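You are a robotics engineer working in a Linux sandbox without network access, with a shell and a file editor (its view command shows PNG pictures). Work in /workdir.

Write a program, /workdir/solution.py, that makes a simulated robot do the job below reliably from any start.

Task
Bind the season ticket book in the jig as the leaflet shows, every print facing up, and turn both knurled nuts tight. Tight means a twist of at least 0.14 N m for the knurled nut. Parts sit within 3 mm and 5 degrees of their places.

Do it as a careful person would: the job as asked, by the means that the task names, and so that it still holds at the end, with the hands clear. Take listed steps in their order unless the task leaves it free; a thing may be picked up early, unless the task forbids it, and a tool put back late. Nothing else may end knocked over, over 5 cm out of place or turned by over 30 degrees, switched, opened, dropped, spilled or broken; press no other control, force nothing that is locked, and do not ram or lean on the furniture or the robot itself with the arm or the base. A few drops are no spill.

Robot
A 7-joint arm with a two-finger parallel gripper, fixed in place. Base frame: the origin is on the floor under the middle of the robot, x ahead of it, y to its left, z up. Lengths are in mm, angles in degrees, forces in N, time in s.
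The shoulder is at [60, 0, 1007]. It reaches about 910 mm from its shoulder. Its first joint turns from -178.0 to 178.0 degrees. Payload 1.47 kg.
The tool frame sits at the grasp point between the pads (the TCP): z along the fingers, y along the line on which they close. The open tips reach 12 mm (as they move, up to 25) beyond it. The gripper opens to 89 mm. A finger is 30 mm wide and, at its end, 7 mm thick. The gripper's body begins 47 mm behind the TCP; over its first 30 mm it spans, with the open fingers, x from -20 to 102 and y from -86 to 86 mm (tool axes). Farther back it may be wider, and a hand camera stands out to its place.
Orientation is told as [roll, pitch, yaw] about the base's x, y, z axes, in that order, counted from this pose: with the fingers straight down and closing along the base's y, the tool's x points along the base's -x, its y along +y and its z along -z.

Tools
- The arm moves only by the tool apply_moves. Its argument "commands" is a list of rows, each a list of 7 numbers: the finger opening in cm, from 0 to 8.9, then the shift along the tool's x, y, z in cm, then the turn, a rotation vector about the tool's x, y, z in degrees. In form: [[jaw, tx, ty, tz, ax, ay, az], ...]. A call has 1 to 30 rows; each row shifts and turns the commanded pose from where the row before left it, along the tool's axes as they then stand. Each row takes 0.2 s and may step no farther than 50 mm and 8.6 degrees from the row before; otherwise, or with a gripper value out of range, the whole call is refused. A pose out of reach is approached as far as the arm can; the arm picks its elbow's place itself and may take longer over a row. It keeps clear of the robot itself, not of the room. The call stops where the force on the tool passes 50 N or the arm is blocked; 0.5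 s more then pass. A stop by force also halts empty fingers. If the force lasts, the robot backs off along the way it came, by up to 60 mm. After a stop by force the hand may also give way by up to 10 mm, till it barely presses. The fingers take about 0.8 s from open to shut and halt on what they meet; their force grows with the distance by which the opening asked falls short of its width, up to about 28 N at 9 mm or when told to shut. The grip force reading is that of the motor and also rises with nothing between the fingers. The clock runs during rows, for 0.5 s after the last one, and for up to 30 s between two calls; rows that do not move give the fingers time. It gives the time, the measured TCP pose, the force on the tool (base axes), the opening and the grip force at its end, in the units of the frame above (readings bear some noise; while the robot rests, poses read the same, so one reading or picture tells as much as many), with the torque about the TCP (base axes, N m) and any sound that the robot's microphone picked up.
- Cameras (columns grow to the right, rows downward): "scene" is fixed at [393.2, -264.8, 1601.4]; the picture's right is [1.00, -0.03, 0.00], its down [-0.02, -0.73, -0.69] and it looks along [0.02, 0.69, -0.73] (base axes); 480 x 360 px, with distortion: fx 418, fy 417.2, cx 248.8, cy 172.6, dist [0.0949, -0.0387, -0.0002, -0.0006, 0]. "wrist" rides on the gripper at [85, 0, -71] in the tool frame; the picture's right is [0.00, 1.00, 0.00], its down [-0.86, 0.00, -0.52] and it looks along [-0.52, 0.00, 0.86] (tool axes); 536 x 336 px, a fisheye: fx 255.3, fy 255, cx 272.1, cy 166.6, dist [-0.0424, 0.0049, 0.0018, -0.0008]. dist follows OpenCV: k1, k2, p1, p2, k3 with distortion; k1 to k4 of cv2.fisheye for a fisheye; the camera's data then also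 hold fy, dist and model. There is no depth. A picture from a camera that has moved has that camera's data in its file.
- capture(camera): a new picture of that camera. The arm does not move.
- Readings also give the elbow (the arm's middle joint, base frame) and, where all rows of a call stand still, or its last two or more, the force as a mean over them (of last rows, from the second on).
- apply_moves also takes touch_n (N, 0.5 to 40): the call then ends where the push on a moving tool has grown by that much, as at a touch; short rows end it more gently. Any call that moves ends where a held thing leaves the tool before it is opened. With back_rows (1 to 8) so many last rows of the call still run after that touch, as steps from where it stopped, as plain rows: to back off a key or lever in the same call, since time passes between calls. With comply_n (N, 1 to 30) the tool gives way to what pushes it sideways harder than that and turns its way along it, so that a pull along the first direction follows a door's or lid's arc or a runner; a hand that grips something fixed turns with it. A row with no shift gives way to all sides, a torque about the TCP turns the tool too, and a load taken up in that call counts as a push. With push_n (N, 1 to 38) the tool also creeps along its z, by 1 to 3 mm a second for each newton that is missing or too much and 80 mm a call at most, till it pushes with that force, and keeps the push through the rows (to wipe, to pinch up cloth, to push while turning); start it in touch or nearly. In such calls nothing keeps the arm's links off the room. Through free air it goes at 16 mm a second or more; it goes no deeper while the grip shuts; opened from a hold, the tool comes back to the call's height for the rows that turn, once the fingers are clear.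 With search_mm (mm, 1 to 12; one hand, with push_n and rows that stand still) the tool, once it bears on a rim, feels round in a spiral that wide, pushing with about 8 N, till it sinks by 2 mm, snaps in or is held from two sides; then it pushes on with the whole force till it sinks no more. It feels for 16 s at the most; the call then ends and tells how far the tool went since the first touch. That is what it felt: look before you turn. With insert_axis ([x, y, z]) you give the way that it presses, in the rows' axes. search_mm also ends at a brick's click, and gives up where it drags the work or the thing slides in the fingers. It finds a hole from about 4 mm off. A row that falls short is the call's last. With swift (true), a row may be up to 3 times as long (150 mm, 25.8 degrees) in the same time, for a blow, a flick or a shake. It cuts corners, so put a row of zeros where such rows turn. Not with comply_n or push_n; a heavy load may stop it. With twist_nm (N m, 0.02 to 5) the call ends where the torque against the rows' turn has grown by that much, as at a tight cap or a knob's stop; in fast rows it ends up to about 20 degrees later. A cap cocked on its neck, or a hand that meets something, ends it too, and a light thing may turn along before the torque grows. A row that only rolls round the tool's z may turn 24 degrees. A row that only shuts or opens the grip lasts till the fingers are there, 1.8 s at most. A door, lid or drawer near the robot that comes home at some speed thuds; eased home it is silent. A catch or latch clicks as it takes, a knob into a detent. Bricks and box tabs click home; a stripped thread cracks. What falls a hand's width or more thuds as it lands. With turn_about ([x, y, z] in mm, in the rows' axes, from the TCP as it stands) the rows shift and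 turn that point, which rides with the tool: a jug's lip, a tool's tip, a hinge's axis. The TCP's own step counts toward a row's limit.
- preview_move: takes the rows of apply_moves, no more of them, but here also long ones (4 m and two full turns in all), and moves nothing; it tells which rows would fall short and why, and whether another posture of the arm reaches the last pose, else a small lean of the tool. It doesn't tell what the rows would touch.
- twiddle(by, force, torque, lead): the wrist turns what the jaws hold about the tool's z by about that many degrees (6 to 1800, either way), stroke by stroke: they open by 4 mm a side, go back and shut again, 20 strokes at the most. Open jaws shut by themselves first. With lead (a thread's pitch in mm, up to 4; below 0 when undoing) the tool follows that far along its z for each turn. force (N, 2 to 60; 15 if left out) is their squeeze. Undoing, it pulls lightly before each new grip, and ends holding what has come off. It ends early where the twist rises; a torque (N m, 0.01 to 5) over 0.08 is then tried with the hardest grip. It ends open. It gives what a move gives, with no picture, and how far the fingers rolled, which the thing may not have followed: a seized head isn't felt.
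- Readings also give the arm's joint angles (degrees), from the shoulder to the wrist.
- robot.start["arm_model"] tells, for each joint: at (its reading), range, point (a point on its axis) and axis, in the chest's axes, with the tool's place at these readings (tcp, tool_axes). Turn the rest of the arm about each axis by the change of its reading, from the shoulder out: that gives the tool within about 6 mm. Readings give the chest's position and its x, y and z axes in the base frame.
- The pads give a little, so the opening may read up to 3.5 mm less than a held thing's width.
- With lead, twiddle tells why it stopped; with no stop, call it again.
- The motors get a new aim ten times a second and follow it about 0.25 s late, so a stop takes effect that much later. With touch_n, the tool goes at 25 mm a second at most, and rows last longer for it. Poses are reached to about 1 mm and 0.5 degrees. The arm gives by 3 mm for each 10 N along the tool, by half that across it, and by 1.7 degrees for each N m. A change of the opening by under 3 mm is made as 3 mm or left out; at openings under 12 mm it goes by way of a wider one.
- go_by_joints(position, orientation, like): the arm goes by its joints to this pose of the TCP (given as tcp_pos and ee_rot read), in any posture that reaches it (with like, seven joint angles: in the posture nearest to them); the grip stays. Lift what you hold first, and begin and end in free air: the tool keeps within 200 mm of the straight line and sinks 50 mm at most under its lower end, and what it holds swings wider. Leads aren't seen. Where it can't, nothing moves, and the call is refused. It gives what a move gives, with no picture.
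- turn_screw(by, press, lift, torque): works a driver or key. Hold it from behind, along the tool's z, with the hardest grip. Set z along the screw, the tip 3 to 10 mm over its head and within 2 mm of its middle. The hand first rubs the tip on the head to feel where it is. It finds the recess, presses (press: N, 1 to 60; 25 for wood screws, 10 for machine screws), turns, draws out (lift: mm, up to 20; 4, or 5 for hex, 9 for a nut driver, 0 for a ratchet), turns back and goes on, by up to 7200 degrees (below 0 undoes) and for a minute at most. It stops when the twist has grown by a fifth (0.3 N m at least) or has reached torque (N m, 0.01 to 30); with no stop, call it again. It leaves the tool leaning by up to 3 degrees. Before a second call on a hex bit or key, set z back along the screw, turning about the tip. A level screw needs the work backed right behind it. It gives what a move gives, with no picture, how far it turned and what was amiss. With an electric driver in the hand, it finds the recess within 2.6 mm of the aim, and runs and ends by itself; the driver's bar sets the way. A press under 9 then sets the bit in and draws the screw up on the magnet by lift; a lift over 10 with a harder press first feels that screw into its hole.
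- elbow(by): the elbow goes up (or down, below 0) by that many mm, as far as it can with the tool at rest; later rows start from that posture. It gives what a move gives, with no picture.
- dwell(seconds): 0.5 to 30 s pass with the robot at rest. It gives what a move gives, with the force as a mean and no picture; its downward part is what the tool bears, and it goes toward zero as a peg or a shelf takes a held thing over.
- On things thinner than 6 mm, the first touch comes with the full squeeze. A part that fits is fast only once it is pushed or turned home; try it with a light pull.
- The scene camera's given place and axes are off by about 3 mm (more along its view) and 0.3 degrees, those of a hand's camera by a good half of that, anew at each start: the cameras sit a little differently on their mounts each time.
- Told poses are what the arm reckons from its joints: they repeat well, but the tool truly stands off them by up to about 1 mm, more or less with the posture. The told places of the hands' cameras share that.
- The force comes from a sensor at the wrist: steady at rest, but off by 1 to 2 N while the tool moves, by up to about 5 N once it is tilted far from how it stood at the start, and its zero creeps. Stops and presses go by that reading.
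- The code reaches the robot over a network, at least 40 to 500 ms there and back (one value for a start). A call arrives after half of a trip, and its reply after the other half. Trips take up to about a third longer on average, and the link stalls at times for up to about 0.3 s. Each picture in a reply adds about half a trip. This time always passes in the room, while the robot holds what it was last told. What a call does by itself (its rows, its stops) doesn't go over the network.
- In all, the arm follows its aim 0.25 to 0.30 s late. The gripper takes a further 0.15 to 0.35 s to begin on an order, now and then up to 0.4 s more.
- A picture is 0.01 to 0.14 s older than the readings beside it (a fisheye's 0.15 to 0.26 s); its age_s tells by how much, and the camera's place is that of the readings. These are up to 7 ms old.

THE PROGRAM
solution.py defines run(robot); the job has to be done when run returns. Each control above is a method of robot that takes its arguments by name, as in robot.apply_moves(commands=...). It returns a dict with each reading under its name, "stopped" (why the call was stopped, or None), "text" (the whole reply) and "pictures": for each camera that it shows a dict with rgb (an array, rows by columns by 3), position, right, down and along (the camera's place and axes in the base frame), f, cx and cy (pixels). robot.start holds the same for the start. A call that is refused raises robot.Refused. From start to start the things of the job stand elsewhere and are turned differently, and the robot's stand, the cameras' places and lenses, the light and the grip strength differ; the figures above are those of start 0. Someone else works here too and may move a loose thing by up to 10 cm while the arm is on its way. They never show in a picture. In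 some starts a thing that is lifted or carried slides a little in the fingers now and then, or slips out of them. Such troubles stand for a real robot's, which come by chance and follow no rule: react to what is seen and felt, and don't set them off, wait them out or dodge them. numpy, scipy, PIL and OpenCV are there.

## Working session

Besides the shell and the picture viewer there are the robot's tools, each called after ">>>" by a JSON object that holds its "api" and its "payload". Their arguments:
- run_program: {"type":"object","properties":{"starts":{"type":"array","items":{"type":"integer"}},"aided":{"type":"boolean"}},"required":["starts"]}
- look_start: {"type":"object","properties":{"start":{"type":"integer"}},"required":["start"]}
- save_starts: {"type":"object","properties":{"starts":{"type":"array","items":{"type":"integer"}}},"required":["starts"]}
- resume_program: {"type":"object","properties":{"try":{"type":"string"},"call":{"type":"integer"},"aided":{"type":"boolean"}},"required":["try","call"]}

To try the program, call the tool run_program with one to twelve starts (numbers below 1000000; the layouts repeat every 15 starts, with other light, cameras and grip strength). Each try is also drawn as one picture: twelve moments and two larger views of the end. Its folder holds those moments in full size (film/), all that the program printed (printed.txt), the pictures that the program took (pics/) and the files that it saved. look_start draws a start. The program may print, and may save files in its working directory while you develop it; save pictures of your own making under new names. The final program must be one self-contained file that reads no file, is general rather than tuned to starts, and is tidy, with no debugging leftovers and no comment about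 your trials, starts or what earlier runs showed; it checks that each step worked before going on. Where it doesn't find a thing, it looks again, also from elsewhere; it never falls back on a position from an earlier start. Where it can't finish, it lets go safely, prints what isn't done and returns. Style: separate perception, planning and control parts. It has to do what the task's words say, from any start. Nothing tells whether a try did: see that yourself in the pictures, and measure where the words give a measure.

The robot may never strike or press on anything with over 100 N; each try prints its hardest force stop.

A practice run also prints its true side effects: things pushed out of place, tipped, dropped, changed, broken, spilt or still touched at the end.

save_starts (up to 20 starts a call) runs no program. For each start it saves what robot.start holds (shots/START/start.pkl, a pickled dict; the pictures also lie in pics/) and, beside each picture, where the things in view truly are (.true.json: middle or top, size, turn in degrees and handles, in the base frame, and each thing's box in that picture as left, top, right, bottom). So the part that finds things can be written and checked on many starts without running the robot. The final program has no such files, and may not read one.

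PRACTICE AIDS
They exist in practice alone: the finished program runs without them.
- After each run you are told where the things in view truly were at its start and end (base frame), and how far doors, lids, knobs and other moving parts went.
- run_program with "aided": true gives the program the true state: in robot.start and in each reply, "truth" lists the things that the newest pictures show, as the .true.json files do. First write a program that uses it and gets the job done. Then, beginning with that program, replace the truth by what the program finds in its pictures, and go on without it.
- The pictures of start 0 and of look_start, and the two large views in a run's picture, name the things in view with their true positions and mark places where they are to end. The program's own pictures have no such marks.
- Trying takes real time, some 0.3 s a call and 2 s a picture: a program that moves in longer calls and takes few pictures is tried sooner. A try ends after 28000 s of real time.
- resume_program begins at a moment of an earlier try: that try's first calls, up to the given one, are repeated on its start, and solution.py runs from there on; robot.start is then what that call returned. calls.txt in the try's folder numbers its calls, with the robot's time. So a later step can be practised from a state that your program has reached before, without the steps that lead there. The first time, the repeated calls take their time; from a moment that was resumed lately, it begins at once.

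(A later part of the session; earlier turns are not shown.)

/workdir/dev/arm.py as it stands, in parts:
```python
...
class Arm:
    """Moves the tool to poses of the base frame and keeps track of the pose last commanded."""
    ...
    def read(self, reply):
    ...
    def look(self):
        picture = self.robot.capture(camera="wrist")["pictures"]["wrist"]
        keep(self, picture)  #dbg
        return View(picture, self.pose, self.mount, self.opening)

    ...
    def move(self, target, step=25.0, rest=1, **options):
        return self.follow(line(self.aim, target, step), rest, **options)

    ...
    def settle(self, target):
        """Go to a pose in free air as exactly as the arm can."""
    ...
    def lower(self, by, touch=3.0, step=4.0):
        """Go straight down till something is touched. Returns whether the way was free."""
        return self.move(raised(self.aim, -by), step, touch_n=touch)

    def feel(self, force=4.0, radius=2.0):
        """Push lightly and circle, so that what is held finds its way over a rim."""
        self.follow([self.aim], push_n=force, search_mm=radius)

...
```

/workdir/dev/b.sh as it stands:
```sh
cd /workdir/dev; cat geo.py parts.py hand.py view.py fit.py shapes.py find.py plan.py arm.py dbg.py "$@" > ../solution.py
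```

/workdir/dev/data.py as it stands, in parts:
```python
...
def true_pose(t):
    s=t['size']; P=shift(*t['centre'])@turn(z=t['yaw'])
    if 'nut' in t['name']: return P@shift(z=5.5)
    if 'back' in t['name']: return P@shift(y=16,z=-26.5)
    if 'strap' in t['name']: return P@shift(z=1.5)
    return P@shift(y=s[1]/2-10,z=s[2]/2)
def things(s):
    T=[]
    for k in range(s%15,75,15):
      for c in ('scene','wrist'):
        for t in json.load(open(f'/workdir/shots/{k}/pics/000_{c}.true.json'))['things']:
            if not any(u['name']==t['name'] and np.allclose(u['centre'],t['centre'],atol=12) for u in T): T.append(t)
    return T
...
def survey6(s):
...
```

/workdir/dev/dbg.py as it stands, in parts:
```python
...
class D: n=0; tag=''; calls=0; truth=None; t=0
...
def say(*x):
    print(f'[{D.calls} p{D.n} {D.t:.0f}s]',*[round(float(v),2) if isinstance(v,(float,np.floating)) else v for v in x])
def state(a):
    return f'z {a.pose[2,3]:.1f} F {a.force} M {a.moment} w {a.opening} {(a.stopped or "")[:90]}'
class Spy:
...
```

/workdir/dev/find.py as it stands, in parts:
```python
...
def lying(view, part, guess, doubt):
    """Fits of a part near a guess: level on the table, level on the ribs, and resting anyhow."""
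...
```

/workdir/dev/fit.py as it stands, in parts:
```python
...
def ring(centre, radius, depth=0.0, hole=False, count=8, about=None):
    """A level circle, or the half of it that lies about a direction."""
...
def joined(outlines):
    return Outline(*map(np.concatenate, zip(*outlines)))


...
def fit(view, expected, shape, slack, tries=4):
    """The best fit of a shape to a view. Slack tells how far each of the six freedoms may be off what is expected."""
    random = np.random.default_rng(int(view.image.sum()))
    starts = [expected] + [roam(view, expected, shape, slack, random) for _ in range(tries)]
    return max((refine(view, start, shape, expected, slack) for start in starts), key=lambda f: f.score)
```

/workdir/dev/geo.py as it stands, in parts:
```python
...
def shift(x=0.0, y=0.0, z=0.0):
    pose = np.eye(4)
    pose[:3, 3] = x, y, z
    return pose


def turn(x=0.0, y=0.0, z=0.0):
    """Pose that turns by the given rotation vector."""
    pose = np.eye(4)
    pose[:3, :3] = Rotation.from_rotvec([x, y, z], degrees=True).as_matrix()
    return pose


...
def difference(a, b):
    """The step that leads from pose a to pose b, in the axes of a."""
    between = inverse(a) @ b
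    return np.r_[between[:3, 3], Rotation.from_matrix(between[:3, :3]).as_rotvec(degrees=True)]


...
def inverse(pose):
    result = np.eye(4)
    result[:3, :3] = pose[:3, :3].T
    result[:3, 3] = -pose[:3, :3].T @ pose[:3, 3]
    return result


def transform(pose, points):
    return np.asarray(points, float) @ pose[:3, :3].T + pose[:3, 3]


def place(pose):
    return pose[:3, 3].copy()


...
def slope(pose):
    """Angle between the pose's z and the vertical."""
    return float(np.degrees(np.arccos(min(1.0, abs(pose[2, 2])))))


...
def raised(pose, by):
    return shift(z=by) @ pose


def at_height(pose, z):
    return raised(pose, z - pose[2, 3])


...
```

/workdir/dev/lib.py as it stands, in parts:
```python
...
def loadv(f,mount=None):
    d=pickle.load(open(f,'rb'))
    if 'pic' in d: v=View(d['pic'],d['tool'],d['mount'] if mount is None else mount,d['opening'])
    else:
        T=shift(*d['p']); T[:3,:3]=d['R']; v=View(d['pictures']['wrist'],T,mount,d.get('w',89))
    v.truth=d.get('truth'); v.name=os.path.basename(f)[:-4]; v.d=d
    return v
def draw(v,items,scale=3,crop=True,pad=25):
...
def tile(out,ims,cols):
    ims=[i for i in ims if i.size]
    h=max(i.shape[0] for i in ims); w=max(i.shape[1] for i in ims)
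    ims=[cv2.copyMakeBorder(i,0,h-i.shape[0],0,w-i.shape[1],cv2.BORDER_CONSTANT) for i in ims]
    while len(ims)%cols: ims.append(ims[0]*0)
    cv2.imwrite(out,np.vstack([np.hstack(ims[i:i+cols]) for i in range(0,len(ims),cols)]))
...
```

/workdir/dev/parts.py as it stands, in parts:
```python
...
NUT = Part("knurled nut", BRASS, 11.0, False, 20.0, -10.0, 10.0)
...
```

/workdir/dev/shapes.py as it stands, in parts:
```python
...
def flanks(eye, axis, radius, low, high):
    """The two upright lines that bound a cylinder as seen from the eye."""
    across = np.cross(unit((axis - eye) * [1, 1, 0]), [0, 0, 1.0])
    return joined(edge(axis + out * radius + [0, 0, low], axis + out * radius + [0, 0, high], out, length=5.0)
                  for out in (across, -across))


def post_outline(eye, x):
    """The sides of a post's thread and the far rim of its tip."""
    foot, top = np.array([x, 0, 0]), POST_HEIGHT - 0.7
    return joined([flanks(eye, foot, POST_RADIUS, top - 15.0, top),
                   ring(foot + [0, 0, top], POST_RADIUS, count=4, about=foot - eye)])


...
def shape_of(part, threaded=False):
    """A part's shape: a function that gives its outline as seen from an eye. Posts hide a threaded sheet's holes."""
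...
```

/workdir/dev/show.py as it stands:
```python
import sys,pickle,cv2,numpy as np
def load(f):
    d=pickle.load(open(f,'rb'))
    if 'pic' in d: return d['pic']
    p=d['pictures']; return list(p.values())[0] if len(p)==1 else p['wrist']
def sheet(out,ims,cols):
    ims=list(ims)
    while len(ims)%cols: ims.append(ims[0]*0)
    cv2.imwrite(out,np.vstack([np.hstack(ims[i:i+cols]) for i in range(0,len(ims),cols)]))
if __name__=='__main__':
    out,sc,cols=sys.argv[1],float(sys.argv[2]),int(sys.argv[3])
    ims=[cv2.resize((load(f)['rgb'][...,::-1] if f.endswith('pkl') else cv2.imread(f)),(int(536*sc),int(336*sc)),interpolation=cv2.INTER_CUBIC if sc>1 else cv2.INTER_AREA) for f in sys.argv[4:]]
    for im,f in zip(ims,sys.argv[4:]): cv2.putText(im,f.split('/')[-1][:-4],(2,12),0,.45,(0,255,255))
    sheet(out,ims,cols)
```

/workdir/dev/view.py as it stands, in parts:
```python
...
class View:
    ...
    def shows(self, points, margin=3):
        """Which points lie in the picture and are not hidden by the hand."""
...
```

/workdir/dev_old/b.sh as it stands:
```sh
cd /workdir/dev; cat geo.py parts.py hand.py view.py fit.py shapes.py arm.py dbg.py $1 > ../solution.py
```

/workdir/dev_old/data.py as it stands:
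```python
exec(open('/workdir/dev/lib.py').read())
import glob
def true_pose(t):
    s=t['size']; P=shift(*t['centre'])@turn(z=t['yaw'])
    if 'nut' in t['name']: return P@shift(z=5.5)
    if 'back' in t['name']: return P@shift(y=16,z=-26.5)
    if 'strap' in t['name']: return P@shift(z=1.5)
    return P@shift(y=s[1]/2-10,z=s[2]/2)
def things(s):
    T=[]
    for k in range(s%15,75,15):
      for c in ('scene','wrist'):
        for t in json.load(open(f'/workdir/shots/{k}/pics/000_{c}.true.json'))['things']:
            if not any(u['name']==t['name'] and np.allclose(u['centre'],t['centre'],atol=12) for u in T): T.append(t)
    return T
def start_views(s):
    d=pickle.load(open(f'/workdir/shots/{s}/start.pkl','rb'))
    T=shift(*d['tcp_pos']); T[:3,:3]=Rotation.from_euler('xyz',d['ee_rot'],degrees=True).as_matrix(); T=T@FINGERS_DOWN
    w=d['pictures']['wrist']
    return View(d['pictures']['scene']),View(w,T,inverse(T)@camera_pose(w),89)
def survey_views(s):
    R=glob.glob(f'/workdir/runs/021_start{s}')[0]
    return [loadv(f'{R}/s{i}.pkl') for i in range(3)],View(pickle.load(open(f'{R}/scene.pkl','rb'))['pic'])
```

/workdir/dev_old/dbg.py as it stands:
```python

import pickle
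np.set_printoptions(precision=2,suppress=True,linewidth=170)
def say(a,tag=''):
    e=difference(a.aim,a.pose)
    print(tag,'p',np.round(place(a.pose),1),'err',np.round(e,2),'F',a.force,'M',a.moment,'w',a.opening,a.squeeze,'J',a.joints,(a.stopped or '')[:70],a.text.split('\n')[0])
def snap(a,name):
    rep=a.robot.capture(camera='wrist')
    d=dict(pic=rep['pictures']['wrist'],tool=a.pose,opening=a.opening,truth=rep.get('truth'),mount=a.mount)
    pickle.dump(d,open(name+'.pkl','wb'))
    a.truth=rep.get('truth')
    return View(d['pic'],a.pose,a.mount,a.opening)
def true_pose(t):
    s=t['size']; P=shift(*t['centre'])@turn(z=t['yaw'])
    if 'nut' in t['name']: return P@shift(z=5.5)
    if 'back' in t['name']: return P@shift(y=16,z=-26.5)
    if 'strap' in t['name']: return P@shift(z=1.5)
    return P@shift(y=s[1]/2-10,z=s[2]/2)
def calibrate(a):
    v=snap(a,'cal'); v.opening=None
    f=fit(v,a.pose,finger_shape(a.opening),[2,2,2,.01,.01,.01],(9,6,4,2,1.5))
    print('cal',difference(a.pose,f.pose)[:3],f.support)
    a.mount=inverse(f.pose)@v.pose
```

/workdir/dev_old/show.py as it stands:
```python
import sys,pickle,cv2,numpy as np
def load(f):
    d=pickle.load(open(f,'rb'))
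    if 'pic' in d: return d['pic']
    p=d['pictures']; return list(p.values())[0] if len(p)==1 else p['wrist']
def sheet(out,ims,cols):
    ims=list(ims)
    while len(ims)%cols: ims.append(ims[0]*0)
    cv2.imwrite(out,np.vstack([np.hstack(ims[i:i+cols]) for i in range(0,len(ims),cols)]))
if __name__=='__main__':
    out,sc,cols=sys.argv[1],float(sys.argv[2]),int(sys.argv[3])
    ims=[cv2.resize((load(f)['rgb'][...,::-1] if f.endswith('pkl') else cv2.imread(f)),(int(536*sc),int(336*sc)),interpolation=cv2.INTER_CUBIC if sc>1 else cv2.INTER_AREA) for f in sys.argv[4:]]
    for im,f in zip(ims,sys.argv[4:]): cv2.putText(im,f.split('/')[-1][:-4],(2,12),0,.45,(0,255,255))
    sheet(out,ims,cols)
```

>>> {"api": "resume_program", "payload": {"try": "026_start16", "call": 299}}

```text
start 16: the program ran to its end; ended at 893 s after 12 calls; force stops 0; side effects: none; picture: runs/027_start16/film.png
truly, at the start (base frame, mm): back cover middle [228.0, 526.0, 785.0], turned -36.0 degrees; green ticket pad middle [530.0, 242.0, 758.0], turned -46.0 degrees; orange ticket pad middle [39.0, 555.0, 758.0], turned -36.0 degrees; blue ticket pad middle [710.0, 179.0, 758.0], turned -46.0 degrees; black divider middle [582.0, 56.0, 756.0], turned -46.0 degrees; pink ticket pad middle [141.0, 696.0, 758.0], turned -36.0 degrees; yellow ticket pad middle [467.0, 181.0, 758.0], turned -46.0 degrees; purple ticket pad middle [178.0, 455.0, 758.0], turned -36.0 degrees; white divider middle [88.0, 622.0, 756.0], turned -36.0 degrees; front cover middle [647.0, 119.0, 756.0], turned -46.0 degrees; binding strap middle [279.0, 597.0, 756.0], turned -36.0 degrees; knurled nut middle [336.0, 297.0, 745.0], turned 147.0 degrees; knurled nut middle [313.0, 333.0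, 745.0], turned -130.0 degrees; ribbed board middle [589.0, 180.0, 747.0], turned -46.0 degrees; box leaflet middle [715.0, 397.0, 873.0], turned 135.0 degrees
truly, at the end (base frame, mm): back cover middle [396.0, 396.0, 782.0], turned -45.0 degrees; green ticket pad middle [396.0, 396.0, 759.0], turned -45.0 degrees; orange ticket pad middle [396.0, 396.0, 765.0], turned -45.0 degrees; blue ticket pad middle [396.0, 396.0, 771.0], turned -46.0 degrees; black divider middle [393.0, 394.0, 775.0], turned -46.0 degrees; pink ticket pad middle [396.0, 396.0, 779.0], turned -46.0 degrees; yellow ticket pad middle [396.0, 396.0, 785.0], turned -46.0 degrees; purple ticket pad middle [396.0, 396.0, 791.0], turned -46.0 degrees; white divider middle [394.0, 394.0, 795.0], turned -46.0 degrees; front cover middle [396.0, 397.0, 797.0], turned -45.0 degrees; binding strap middle [407.0, 408.0, 800.0], turned 135.0 degrees; knurled nut middle [336.0, 297.0, 745.0], turned 147.0 degrees; knurled nut middle [376.0, 439.0, 807.0], turned -72.0 degrees; ribbed board middle [159.0, 576.0, 747.0], turned -36.0 degrees; ticket book leaflet middle [386.0, 731.0, 873.0], turned -43.0 degrees; box leaflet middle [715.0, 397.0, 873.0], turned 135.0 degrees
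truly, parts that move: teal box right side turns from 90 (shut) to 0 (open) degrees: 0 at the start, 0 to 0 on the way, 0 at the end; teal box right lid wing turns from 90 (shut) to 0 (open) degrees: 0 at the start, 0 to 0 on the way, 0 at the end
63.9, 110.3, 9.2, 47.2, -75.9], 'elbow': [132.8, 149.0, 1254.0], 'chest position': [-0.1, -0.0, 1007.0], 'chest axes': [[1.0, 0.0, 0.0], [0.0, 1.0, 0.0], [0.0, 0.0, 1.0]], 'fingers rolled': 640.0, 'strokes': 5}
[7 p3 877s] z 828.0 F [ 0.   0.5 -0.5] M [-0.02 -0.03  0.02] w 30.7 the twist at the wrist rose to the torque asked for 4.3
time_s: 876.8
tcp_pos: [376.0, 439.4, 828.0]
ee_rot: [-0.2, -0.7, -175.7]
wrist_force: [0.0, 0.5, -0.5]
mean force: [-0.08, 0.33, -0.61]
moment: [-0.02, -0.03, 0.02]
grip_width: 30.7
gripper_force: 0.0
joint angles: [-85.2, -32.2, 134.1, 108.7, 29.9, 52.1, 29.8]
elbow: [81.9, 189.1, 1235.9]
chest position: [-0.1, -0.0, 1007.0]
chest axes: [[1.0, 0.0, 0.0], [0.0, 1.0, 0.0], [0.0, 0.0, 1.0]]
fingers rolled: 357.0
strokes: 4
stopped: the twist at the wrist rose to the torque asked for
{'stopped': 'the twist at the wrist rose to the torque asked for', 'time_s': 876.8, 'tcp_pos': [376.0, 439.4, 828.0], 'ee_rot': [-0.2, -0.7, -175.7], 'wrist_force': [0.0, 0.5, -0.5], 'mean force': [-0.08, 0.33, -0.61], 'moment': [-0.02, -0.03, 0.02], 'grip_width': 30.7, 'gripper_force': 0.0, 'joint angles': [-85.2, -32.2, 134.1, 108.7, 29.9, 52.1, 29.8], 'elbow': [81.9, 189.1, 1235.9], 'chest position': [-0.1, -0.0, 1007.0], 'chest axes': [[1.0, 0.0, 0.0], [0.0, 1.0, 0.0], [0.0, 0.0, 1.0]], 'fingers rolled': 357.0, 'strokes': 4}
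[9 p4 890s] z 828.0 F [-0.2  0.3 -0.4] M [-0.01 -0.07  0.01] w 29.6 the twist at the wrist rose to the torque asked for -0.3
time_s: 889.9
tcp_pos: [376.1, 439.4, 828.0]
ee_rot: [-0.2, -0.7, 179.7]
wrist_force: [-0.2, 0.3, -0.4]
mean force: [-0.15, 0.39, -0.49]
moment: [-0.01, -0.07, 0.01]
grip_width: 29.6
gripper_force: 0.1
joint angles: [-83.6, -33.1, 132.1, 108.6, 31.6, 52.6, 33.3]
elbow: [77.9, 193.0, 1233.0]
chest position: [-0.1, -0.0, 1007.0]
chest axes: [[1.0, 0.0, 0.0], [0.0, 1.0, 0.0], [0.0, 0.0, 1.0]]
fingers rolled: 2.0
strokes: 2
stopped: the twist at the wrist rose to the torque asked for
{'stopped': 'the twist at the wrist rose to the torque asked for', 'time_s': 889.9, 'tcp_pos': [376.1, 439.4, 828.0], 'ee_rot': [-0.2, -0.7, 179.7], 'wrist_force': [-0.2, 0.3, -0.4], 'mean force': [-0.15, 0.39, -0.49], 'moment': [-0.01, -0.07, 0.01], 'grip_width': 29.6, 'gripper_force': 0.1, 'joint angles': [-83.6, -33.1, 132.1, 108.6, 31.6, 52.6, 33.3], 'elbow': [77.9, 193.0, 1233.0], 'chest position': [-0.1, -0.0, 1007.0], 'chest axes': [[1.0, 0.0, 0.0], [0.0, 1.0, 0.0], [0.0, 0.0, 1.0]], 'fingers rolled': 2.0, 'strokes': 2}
```

```bash
cd /workdir; grep -E "^\[|joint angles:|rolled:|strokes:|stopped:|elbow:" runs/027_start16/printed.txt | cut -c1-220; ls runs/027_start16 runs/027_start16/film; python3 dev/show.py v/a.png 1 2 runs/027_start16/00[1256]_nut.pkl
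```

```text
[0 p0 0s] z 838.7 F [-1.  -0.3 -0.2] M [ 0.03 -0.08  0.01] w 20.0  134.9
[1 p0 709s] z 837.5 F [-0.5  0.1 -0.5] M [ 0.03 -0.1   0.  ] w 30.7  -45.4
joint angles: [-67.9, -49.3, 108.8, 106.7, 52.7, 64.8, 66.3]
elbow: [18.0, 235.1, 1184.9]
fingers rolled: 360.0
strokes: 3
[3 p1 779s] z 833.1 F [-0.9  0.3 -0.4] M [-0.01 -0.15  0.01] w 30.7  -135.3
joint angles: [-66.8, -51.8, 107.2, 106.7, 55.2, 66.1, 155.3]
elbow: [12.2, 240.0, 1176.0]
fingers rolled: 991.0
strokes: 6
[5 p2 847s] z 829.0 F [-0.4  0.4 -0.8] M [ 0.   -0.08  0.02] w 30.7  123.9
joint angles: [-111.0, -24.0, 163.9, 110.3, 9.2, 47.2, -75.9]
elbow: [132.8, 149.0, 1254.0]
fingers rolled: 640.0
strokes: 5
[7 p3 877s] z 828.0 F [ 0.   0.5 -0.5] M [-0.02 -0.03  0.02] w 30.7 the twist at the wrist rose to the torque asked for 4.3
joint angles: [-85.2, -32.2, 134.1, 108.7, 29.9, 52.1, 29.8]
elbow: [81.9, 189.1, 1235.9]
fingers rolled: 357.0
strokes: 4
stopped: the twist at the wrist rose to the torque asked for
[9 p4 890s] z 828.0 F [-0.2  0.3 -0.4] M [-0.01 -0.07  0.01] w 29.6 the twist at the wrist rose to the torque asked for -0.3
joint angles: [-83.6, -33.1, 132.1, 108.6, 31.6, 52.6, 33.3]
elbow: [77.9, 193.0, 1233.0]
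fingers rolled: 2.0
strokes: 2
stopped: the twist at the wrist rose to the torque asked for
runs/027_start16:
001_nut.pkl
002_nut.pkl
003_nut.pkl
004_nut.pkl
005_nut.pkl
006_nut.pkl
calls.txt
film
film.png
pics
printed.txt
solution.py

runs/027_start16/film:
00_0s.png
01_39s.png
02_76s.png
03_108s.png
04_137s.png
05_201s.png
06_256s.png
07_360s.png
08_447s.png
09_559s.png
10_847s.png
11_893s.png
```

View /workdir/runs/027_start16/film.png

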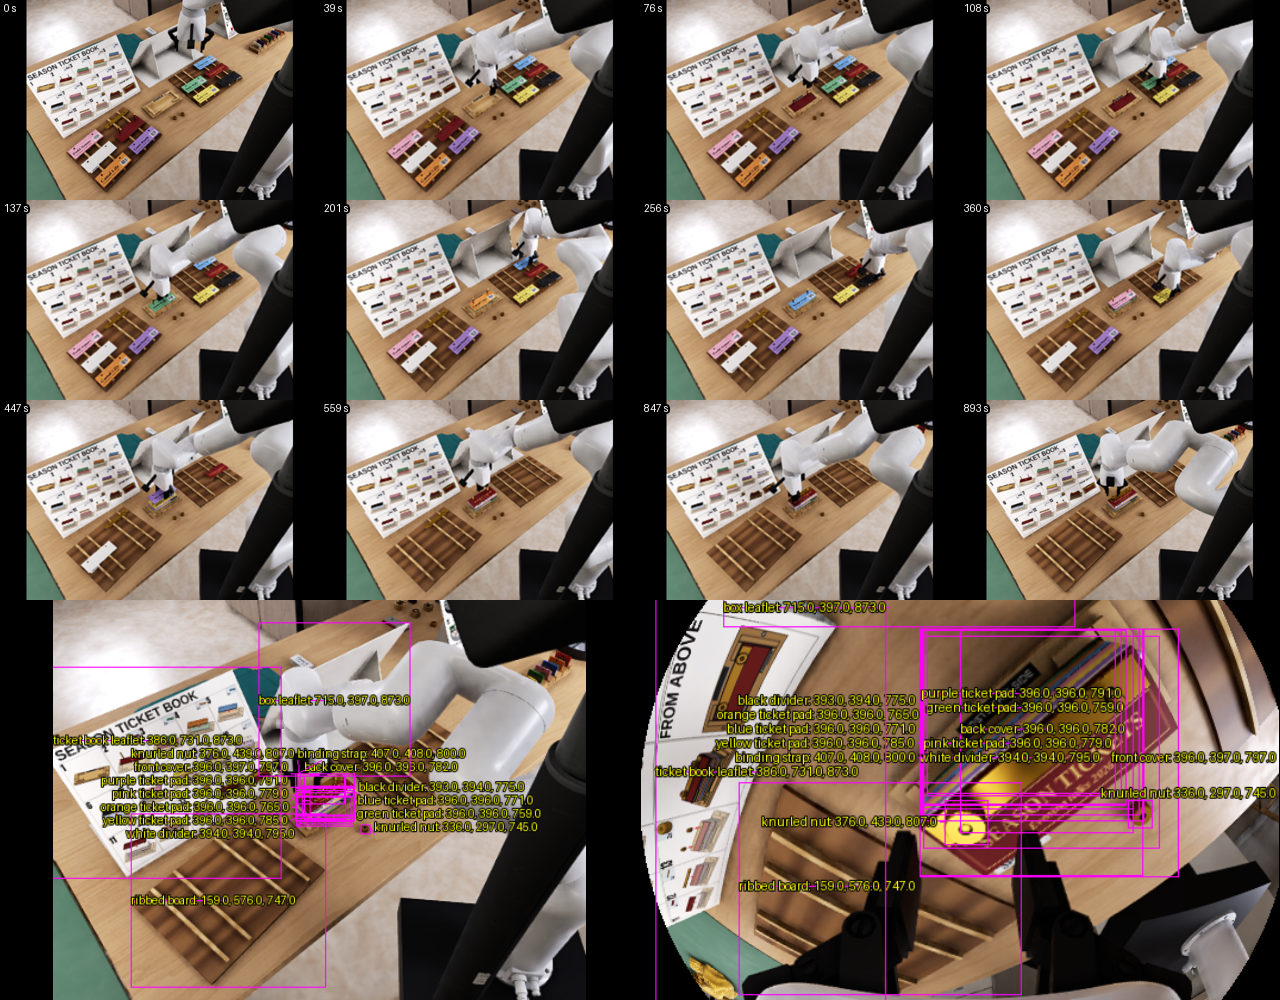

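```bash
cd /workdir/dev; cat > e19.py <<'EOF'

def run(robot):
    robot=Spy(robot)
    arm=Arm(robot)
    arm.jaw=0.0
    D.tag='nut'
    base=shift(376.0,439.4,838.7)@turn(z=134.9)@turn(x=180)
    arm.settle(raised(base,6)@shift(x=-22)); arm.look()
    arm.settle(raised(base,6)@shift(x=-35)); arm.look()
    for off in ((2.5,0),(0,-2.5),(-1.5,0),(0,1.0),(0,0)):
        arm.settle(raised(base,4)@shift(*off))
        arm.lower(10,touch=2.0,step=1.5)
        say(off,'touch',difference(base,arm.pose),state(arm))
        arm.feel(4.0,3.0)
        say(off,'feel',difference(base,arm.pose),state(arm), arm.text[-200:])
        arm.look()
        ok=arm.move(at_height(arm.aim,845),step=2,touch_n=6)
        say('up',ok,state(arm))
        if not ok: break
EOF
sh b.sh e19.py
```

```text
(no output)
```

>>> {"api": "resume_program", "payload": {"try": "026_start16", "call": 293}}

```text
start 16: the program ran to its end; ended at 787 s after 47 calls; force stops 0; side effects: book nut1 is still touched; picture: runs/028_start16/film.png
truly, at the start (base frame, mm): back cover middle [228.0, 526.0, 785.0], turned -36.0 degrees; green ticket pad middle [530.0, 242.0, 758.0], turned -46.0 degrees; orange ticket pad middle [39.0, 555.0, 758.0], turned -36.0 degrees; blue ticket pad middle [710.0, 179.0, 758.0], turned -46.0 degrees; black divider middle [582.0, 56.0, 756.0], turned -46.0 degrees; pink ticket pad middle [141.0, 696.0, 758.0], turned -36.0 degrees; yellow ticket pad middle [467.0, 181.0, 758.0], turned -46.0 degrees; purple ticket pad middle [178.0, 455.0, 758.0], turned -36.0 degrees; white divider middle [88.0, 622.0, 756.0], turned -36.0 degrees; front cover middle [647.0, 119.0, 756.0], turned -46.0 degrees; binding strap middle [279.0, 597.0, 756.0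], turned -36.0 degrees; knurled nut middle [336.0, 297.0, 745.0], turned 147.0 degrees; knurled nut middle [313.0, 333.0, 745.0], turned -130.0 degrees; ribbed board middle [589.0, 180.0, 747.0], turned -46.0 degrees; box leaflet middle [715.0, 397.0, 873.0], turned 135.0 degrees
truly, at the end (base frame, mm): back cover middle [397.0, 396.0, 782.0], turned -45.0 degrees; green ticket pad middle [396.0, 396.0, 759.0], turned -45.0 degrees; orange ticket pad middle [396.0, 396.0, 765.0], turned -45.0 degrees; blue ticket pad middle [397.0, 396.0, 771.0], turned -45.0 degrees; black divider middle [394.0, 394.0, 775.0], turned -45.0 degrees; pink ticket pad middle [397.0, 396.0, 778.0], turned -45.0 degrees; yellow ticket pad middle [397.0, 396.0, 784.0], turned -45.0 degrees; purple ticket pad middle [397.0, 396.0, 790.0], turned -45.0 degrees; white divider middle [394.0, 394.0, 794.0], turned -45.0 degrees; front cover middle [397.0, 396.0, 797.0], turned -46.0 degrees; binding strap middle [408.0, 407.0, 800.0], turned 134.0 degrees; knurled nut middle [336.0, 297.0, 745.0], turned 147.0 degrees; knurled nut middle [376.0, 440.0, 824.0], turned 101.0 degrees; ribbed board middle [159.0, 576.0, 747.0], turned -36.0 degrees; ticket book leaflet middle [386.0, 731.0, 873.0], turned -43.0 degrees; box leaflet middle [715.0, 397.0, 873.0], turned 135.0 degrees
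truly, parts that move: teal box right side turns from 90 (shut) to 0 (open) degrees: 0 at the start, 0 to 0 on the way, 0 at the end; teal box right lid wing turns from 90 (shut) to 0 (open) degrees: 0 at the start, 0 to 0 on the way, 0 at the end
-0.16  0.01] w 20.0 stopped in row 2: it sank and bears again, or is held from two sides; the commanded pose i n: [-0.1, -0.0, 1007.0]
chest axes: [[1.0, 0.0, 0.0], [0.0, 1.0, 0.0], [0.0, 0.0, 1.0]]
stopped in row 2: it sank and bears again, or is held from two sides; the commanded pose is now the measured one
[26 p4 732s] up True z 845.4 F [-0.6  0.2 -0.6] M [-0.01 -0.11  0.  ] w 20.0 
[29 p4 737s] (-1.5, 0) touch [-1.48  0.64  0.   -0.2  -0.1   0.1 ] z 838.7 F [-0.6  0.3  0. ] M [-0.01 -0.09  0.02] w 20.0 stopped in row 5: the force on the tool changed by as much as was asked; the commanded pos
[30 p4 745s] (-1.5, 0) feel [ 0.78  1.62  3.8   0.8  -0.6   0.5 ] z 834.9 F [-0.9  0.1  0.4] M [ 0.07 -0.13  0.03] w 20.0 stopped in row 2: it sank and bears again, or is held from two sides; the commanded pose i n: [-0.1, -0.0, 1007.0]
chest axes: [[1.0, 0.0, 0.0], [0.0, 1.0, 0.0], [0.0, 0.0, 1.0]]
stopped in row 2: it sank and bears again, or is held from two sides; the commanded pose is now the measured one
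[32 p5 749s] up True z 844.8 F [-0.9  0.4 -1. ] M [-0.03 -0.17  0.01] w 20.0 
[36 p5 755s] (0, 1.0) touch [ 0.07  1.06  0.4  -0.1  -0.1  -0.  ] z 838.3 F [-0.9 -0.3 -0.1] M [ 0.01 -0.09  0.02] w 20.0 stopped in row 6: the force on the tool changed by as much as was asked; the commanded pos
[37 p5 764s] (0, 1.0) feel [ 0.36  1.06  3.8   0.7  -0.4  -0.3 ] z 834.9 F [-0.3 -0.5  0.1] M [ 0.07 -0.19  0.01] w 20.0 stopped in row 2: it sank and bears again, or is held from two sides; the commanded pose i n: [-0.1, -0.0, 1007.0]
chest axes: [[1.0, 0.0, 0.0], [0.0, 1.0, 0.0], [0.0, 0.0, 1.0]]
stopped in row 2: it sank and bears again, or is held from two sides; the commanded pose is now the measured one
[39 p6 767s] up True z 844.7 F [-0.6  0.4 -0.9] M [-0.02 -0.11  0.01] w 20.0 
[44 p6 774s] (0, 0) touch [ 0.35  0.49  0.8  -0.1   0.2   0.  ] z 837.9 F [-1.  -0.1  0.1] M [-0.06 -0.17  0.02] w 20.0 stopped in row 6: the force on the tool changed by as much as was asked; the commanded pos
[45 p6 784s] (0, 0) feel [-0.78  0.07  4.5   0.4   0.2  -0.4 ] z 834.2 F [-0.7  0.4  0.1] M [ 0.03 -0.18  0.02] w 20.0 stopped in row 2: it sank and bears again, or is held from two sides; the commanded pose i n: [-0.1, -0.0, 1007.0]
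chest axes: [[1.0, 0.0, 0.0], [0.0, 1.0, 0.0], [0.0, 0.0, 1.0]]
stopped in row 2: it sank and bears again, or is held from two sides; the commanded pose is now the measured one
[47 p7 787s] up True z 845.1 F [-0.8  0.1 -0.7] M [ 0.04 -0.16  0.01] w 20.0
```

```bash
cd /workdir; grep -E "^\[" runs/028_start16/printed.txt | cut -c1-130; python3 dev/show.py v/a.png 1.3 2 runs/028_start16/00[1236]_nut.pkl
```

```text
[15 p2 700s] (2.5, 0) touch [ 2.26  0.14  0.1  -0.2  -0.3  -0.  ] z 838.6 F [-0.2 -0.1 -0.1] M [ 0.05 -0.07  0.01] w 20.0 stopped 
[16 p2 712s] (2.5, 0) feel [-0.43 -2.69  2.9  -1.   -0.3   0.1 ] z 835.8 F [ 0.8  1.2 -0.3] M [ 0.01 -0.06 -0.02] w 20.0 stopped i
[18 p3 715s] up True z 844.9 F [-0.5  0.2 -0.6] M [ 0.   -0.09  0.  ] w 20.0 
[23 p3 722s] (0, -2.5) touch [-0.22 -1.91  1.1   0.   -0.1   0.1 ] z 837.6 F [-0.3  0.3 -1. ] M [ 0.01 -0.14  0.01] w 20.0 stopped
[24 p3 729s] (0, -2.5) feel [ 0.64  0.78  3.7   0.4  -0.2   0.1 ] z 835.0 F [-0.2 -0.1 -0.1] M [ 0.02 -0.16  0.01] w 20.0 stopped 
[26 p4 732s] up True z 845.4 F [-0.6  0.2 -0.6] M [-0.01 -0.11  0.  ] w 20.0 
[29 p4 737s] (-1.5, 0) touch [-1.48  0.64  0.   -0.2  -0.1   0.1 ] z 838.7 F [-0.6  0.3  0. ] M [-0.01 -0.09  0.02] w 20.0 stopped
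[30 p4 745s] (-1.5, 0) feel [ 0.78  1.62  3.8   0.8  -0.6   0.5 ] z 834.9 F [-0.9  0.1  0.4] M [ 0.07 -0.13  0.03] w 20.0 stopped 
[32 p5 749s] up True z 844.8 F [-0.9  0.4 -1. ] M [-0.03 -0.17  0.01] w 20.0 
[36 p5 755s] (0, 1.0) touch [ 0.07  1.06  0.4  -0.1  -0.1  -0.  ] z 838.3 F [-0.9 -0.3 -0.1] M [ 0.01 -0.09  0.02] w 20.0 stopped 
[37 p5 764s] (0, 1.0) feel [ 0.36  1.06  3.8   0.7  -0.4  -0.3 ] z 834.9 F [-0.3 -0.5  0.1] M [ 0.07 -0.19  0.01] w 20.0 stopped i
[39 p6 767s] up True z 844.7 F [-0.6  0.4 -0.9] M [-0.02 -0.11  0.01] w 20.0 
[44 p6 774s] (0, 0) touch [ 0.35  0.49  0.8  -0.1   0.2   0.  ] z 837.9 F [-1.  -0.1  0.1] M [-0.06 -0.17  0.02] w 20.0 stopped in
[45 p6 784s] (0, 0) feel [-0.78  0.07  4.5   0.4   0.2  -0.4 ] z 834.2 F [-0.7  0.4  0.1] M [ 0.03 -0.18  0.02] w 20.0 stopped in 
[47 p7 787s] up True z 845.1 F [-0.8  0.1 -0.7] M [ 0.04 -0.16  0.01] w 20.0 
```

View /workdir/v/a.png

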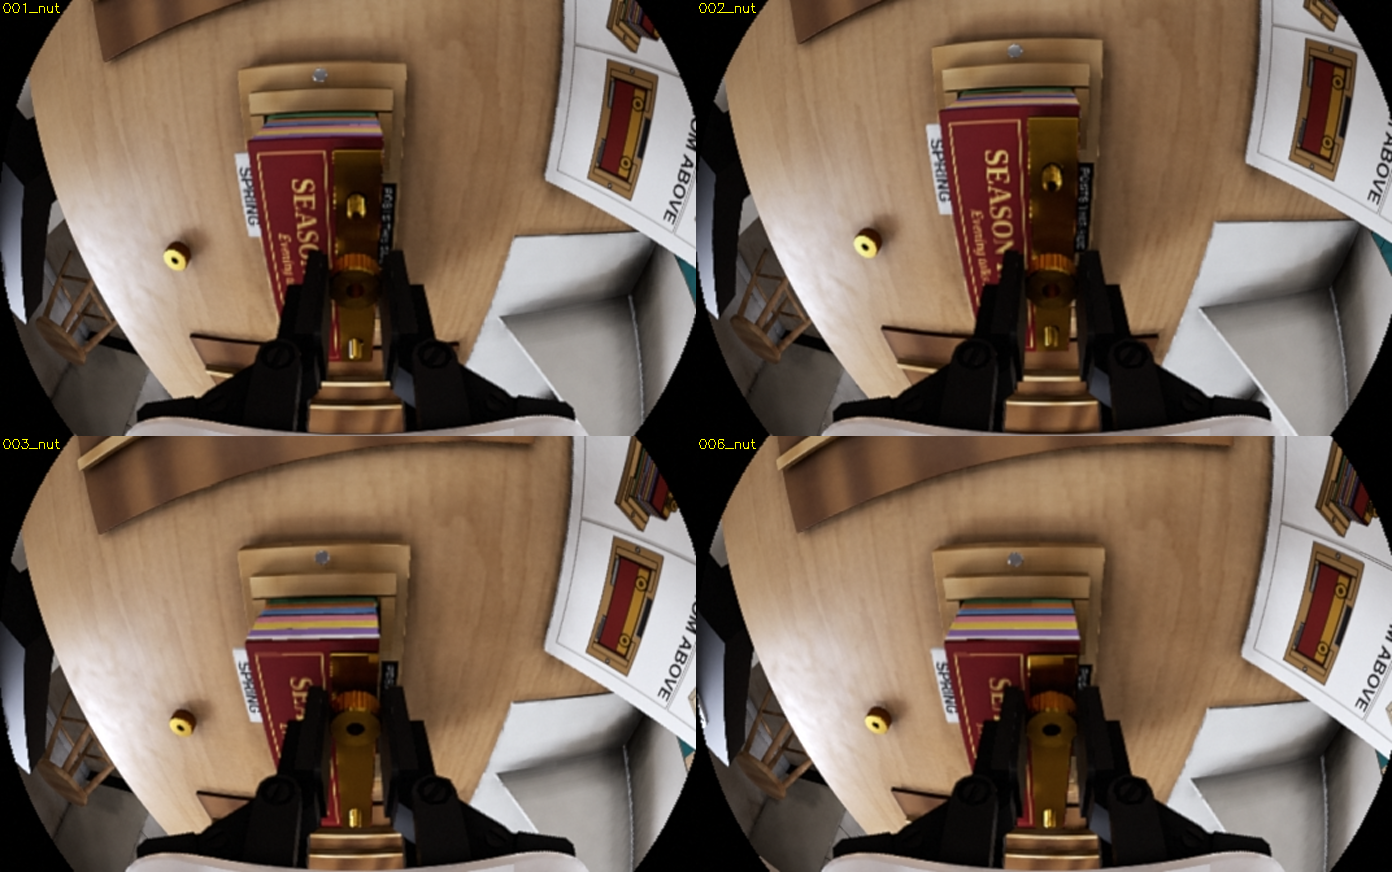

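```bash
cd /workdir; cat > dev/t21.py <<'EOF'
exec(open('/workdir/dev/data.py').read())
for s in range(15):
    T=things(s)
    names=sorted(set(t['name'] for t in T))
    d=json.load(open(f'/workdir/shots/{s}/pics/000_scene.true.json'))
    if s==0: print(d.keys(), names, [t for t in T if 'leaflet' in t['name'] or 'nut' in t['name']]); print({k:v for k,v in d.items() if k!='things'})
EOF
python3 dev/t21.py | cut -c1-2500; grep -h "jig" runs/025_*/printed.txt runs/026*/printed.txt | head -20
```

```text
dict_keys(['time_s', 'things']) ['back cover', 'binding strap', 'black divider', 'blue ticket pad', 'front cover', 'green ticket pad', 'knurled nut', 'orange ticket pad', 'pink ticket pad', 'purple ticket pad', 'ribbed board', 'white divider', 'yellow ticket pad'] [{'name': 'knurled nut', 'centre': [355.0, 349.0, 745.0], 'size': [20.0, 20.0, 11.0], 'yaw': 116.0, 'tilt': 0, 'foot_top_z': [740.0, 751.0], 'box': [222, 226, 230, 234]}, {'name': 'knurled nut', 'centre': [394.0, 397.0, 745.0], 'size': [20.0, 20.0, 11.0], 'yaw': -77.0, 'tilt': 0, 'foot_top_z': [740.0, 751.0], 'box': [237, 211, 245, 219]}]
{'time_s': 0.0}
[15 p7 39s] jig [395.79 396.46 752.92] -45.08 0.94
[15 p7 34s] jig [397.01 466.45 754.  ] -45.31 0.85
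[34 p10 68s] TROUBLE the back cover does not lie in the jig z 854.5 F [-0.3 -0.1  0.1] M [ 0.03 -0.05  0.  ] w 18.1 
```

```bash
cd /workdir; cat > dev/t22.py <<'EOF'
exec(open('/workdir/dev/data.py').read())
def say(*a): print(*a)
ims=[]
v=loadv('runs/026_start16/047_knurled.pkl')
g=shift(312.7,333.75,751)
for f in lying(v,NUT,g,4.0):
    print(place(f.pose),slope(f.pose),f.support,f.score)
    ims.append(draw(v,[(f.pose,shape_of(NUT)(transform(inverse(f.pose),place(v.pose))))],6,pad=18))
for n in ('026_start16/048_knurled','028_start16/001_nut','028_start16/002_nut'):
    v=loadv(f'runs/{n}.pkl',loadv('runs/026_start16/047_knurled.pkl').d['mount'])
    g=v.tool@shift(z=16.4)@turn(x=180)
    f=fit(v,g,shape_of(NUT),np.array([2,.3,.5,.3,.3,.01])); print(place(inverse(v.tool)@f.pose),f.support,f.score)
    ims.append(draw(v,[(f.pose,shape_of(NUT)(transform(inverse(f.pose),place(v.pose))))],6,pad=12))
    P=shift(407.5,407.5,755)@turn(z=-45.2)
    f=fit(v,P,posts_shape,np.array([1.0, 1.0, 0.3, 0.01, 0.01, 0.8])); print('posts',difference(P,f.pose),f.support,f.score)
    for x in (-45,45):
        f=fit(v,P,lambda eye:post_outline(eye,x),np.array([1.0, 1.0, 0.1, 0.01, 0.01, 0.01])); print('  post',x,difference(P,f.pose),f.support,f.score)
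        if n[:3]=='028' and x<0: ims.append(draw(v,[(f.pose,post_outline(transform(inverse(f.pose),place(v.pose)),x))],8,pad=12))
tile('v/a.png',ims,4)
EOF
python3 dev/t22.py
```

```text
[312.31 332.99 750.08] 0.13933672913397993 0.6071428571428571 1.277343744540667
[311.03 323.09 765.64] 0.10075817804841762 0.42857142857142855 0.9038833780107746
[312.45 333.99 748.55] 7.205626666389013 0.7931034482758621 1.364127801385696
[ 1.59 -0.04 16.71] 0.85 1.4179310412659996
posts [0. 0. 0. 0. 0. 0.] 0.0 0.0
  post -45 [-0.11  0.36  0.   -0.   -0.   -0.  ] 0.4 1.1291230476558647
  post 45 [0. 0. 0. 0. 0. 0.] 0.0 0.0
[ 1.72 -0.03 16.54] 0.65 1.148918453597731
posts [-1.16  0.1  -0.24 -0.    0.    0.09] 0.85 1.5119872163794015
  post -45 [-1.08  0.03 -0.    0.   -0.    0.  ] 0.8 1.4762049876380656
  post 45 [-1.57  0.16 -0.02 -0.    0.    0.  ] 0.9 1.556871387825021
[ 1.67  0.03 16.76] 0.7 1.2048637891151102
posts [-1.1   0.04 -0.36 -0.    0.    0.14] 0.75 1.3872897570712501
  post -45 [-1.14 -0.06 -0.   -0.   -0.    0.  ] 0.8 1.471298304608621
  post 45 [ 2.18  0.09  0.03 -0.   -0.    0.  ] 0.9 1.5139175345992693
```

View /workdir/v/a.png

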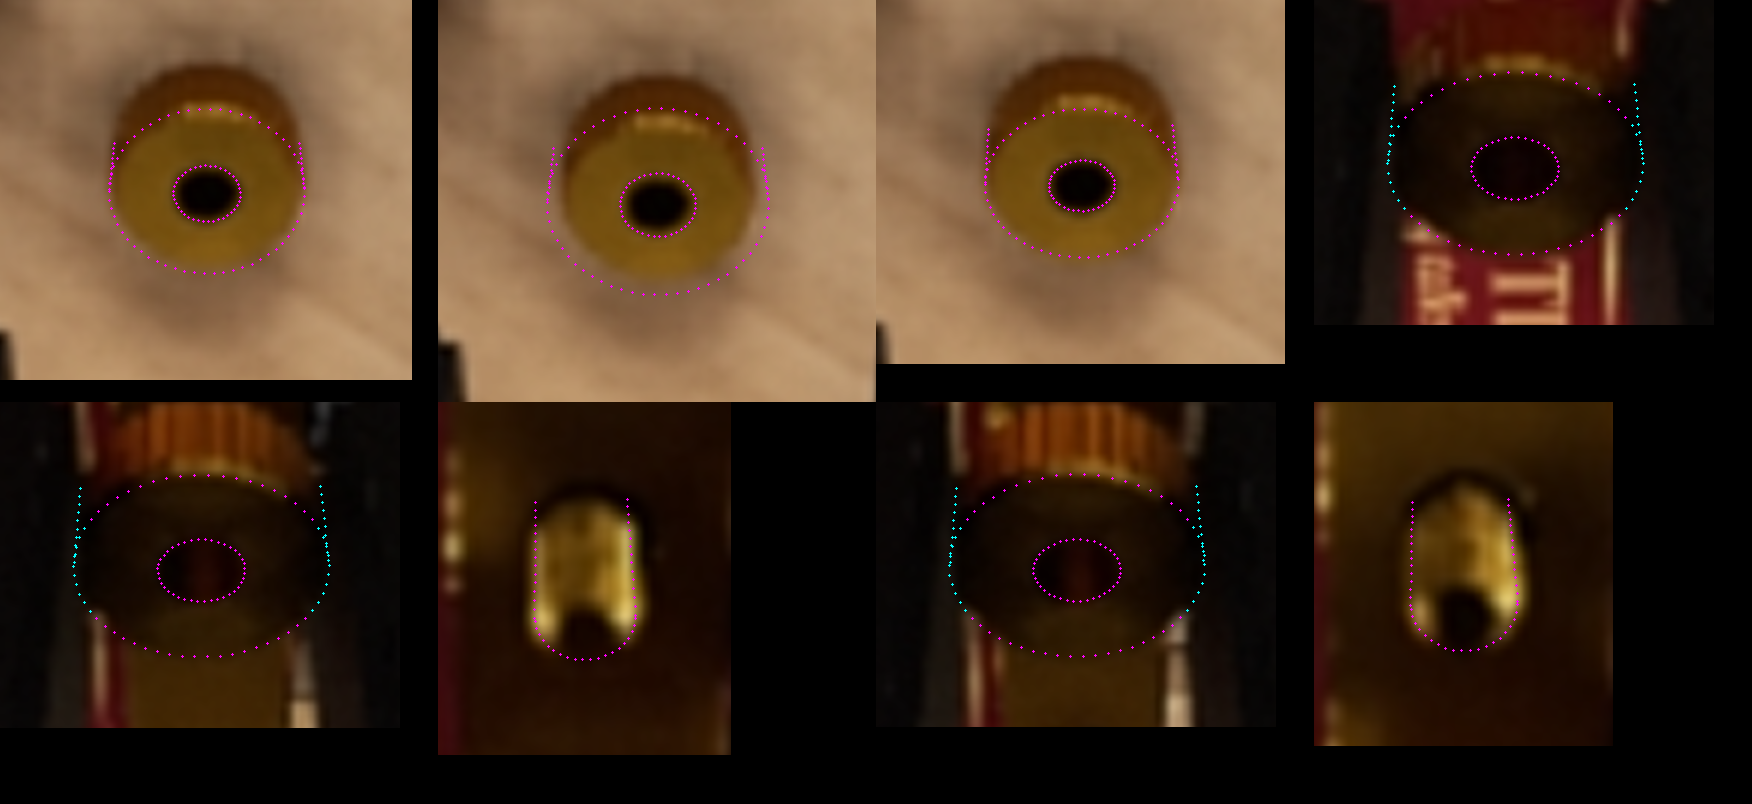

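```bash
cd /workdir; cat > dev/t23.py <<'EOF'
exec(open('/workdir/dev/data.py').read())
v=loadv('runs/026_start16/047_knurled.pkl')
V=[(v,shift(312.7,333.75,751))]
for s in (52,31,72,11,39,62):
    W,_=survey6(s)
    for t in things(s):
        if 'nut' in t['name']:
            P=true_pose(t)
            c=[w for w in W if w.shows(place(P)[None,None],20).all()]
            if c: V.append((min(c,key=lambda w:np.linalg.norm(place(w.pose)-place(P))),P))
for (top,R,depth,bore) in ((0,10,11,3.4),(-1,10,9,3.1),(-1,10,9,3.4),(-.5,9.7,10,3.1),(-.6,10,10,3.0),(0,9.5,10,3.1),(-1,9.8,9,2.9),(-1.5,10,8.5,3.1)):
    sh=lambda eye: joined([ring(np.array((0,0,top)),R,depth,count=12),ring((0,0,0),bore,hole=True),flanks(eye,np.zeros(3),R,-9.5,-1.5)])
    F=[fit(v,g,sh,np.array([2,2,.3,.1,.1,.01])) for v,g in V]
    f=fit(V[0][0],V[0][1],sh,np.array([3,3,5,.1,.1,.01]))
    print(top,R,depth,bore,'hover',round(F[0].support,2),round(F[0].score,2),place(F[0].pose),'free',place(f.pose),round(f.score,2),'survey',np.mean([f.support for f in F[1:]]).round(2),np.mean([f.score for f in F[1:]]).round(2))
EOF
python3 dev/t23.py
```

```text
0 10 11 3.4 hover 0.61 1.28 [312.23 332.55 750.78] free [312.54 334.39 747.87] 1.5 survey 0.7 1.37
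-1 10 9 3.1 hover 0.96 1.67 [312.27 332.42 750.98] free [312.28 332.53 750.81] 1.67 survey 0.77 1.44
-1 10 9 3.4 hover 0.89 1.59 [312.25 332.61 750.7 ] free [312.49 334.22 748.15] 1.67 survey 0.72 1.39
-0.5 9.7 10 3.1 hover 0.82 1.52 [312.2  332.36 751.11] free [312.06 330.77 753.54] 1.59 survey 0.78 1.45
-0.6 10 10 3.0 hover 0.93 1.63 [312.28 332.38 751.03] free [312.22 332.01 751.57] 1.62 survey 0.77 1.44
0 9.5 10 3.1 hover 0.75 1.43 [312.19 332.35 751.09] free [311.96 329.88 754.93] 1.46 survey 0.84 1.51
-1 9.8 9 2.9 hover 0.86 1.56 [312.18 332.25 751.28] free [311.96 330.08 754.66] 1.66 survey 0.81 1.48
-1.5 10 8.5 3.1 hover 0.96 1.67 [312.25 332.42 751.04] free [312.21 332.14 751.46] 1.67 survey 0.77 1.44
```

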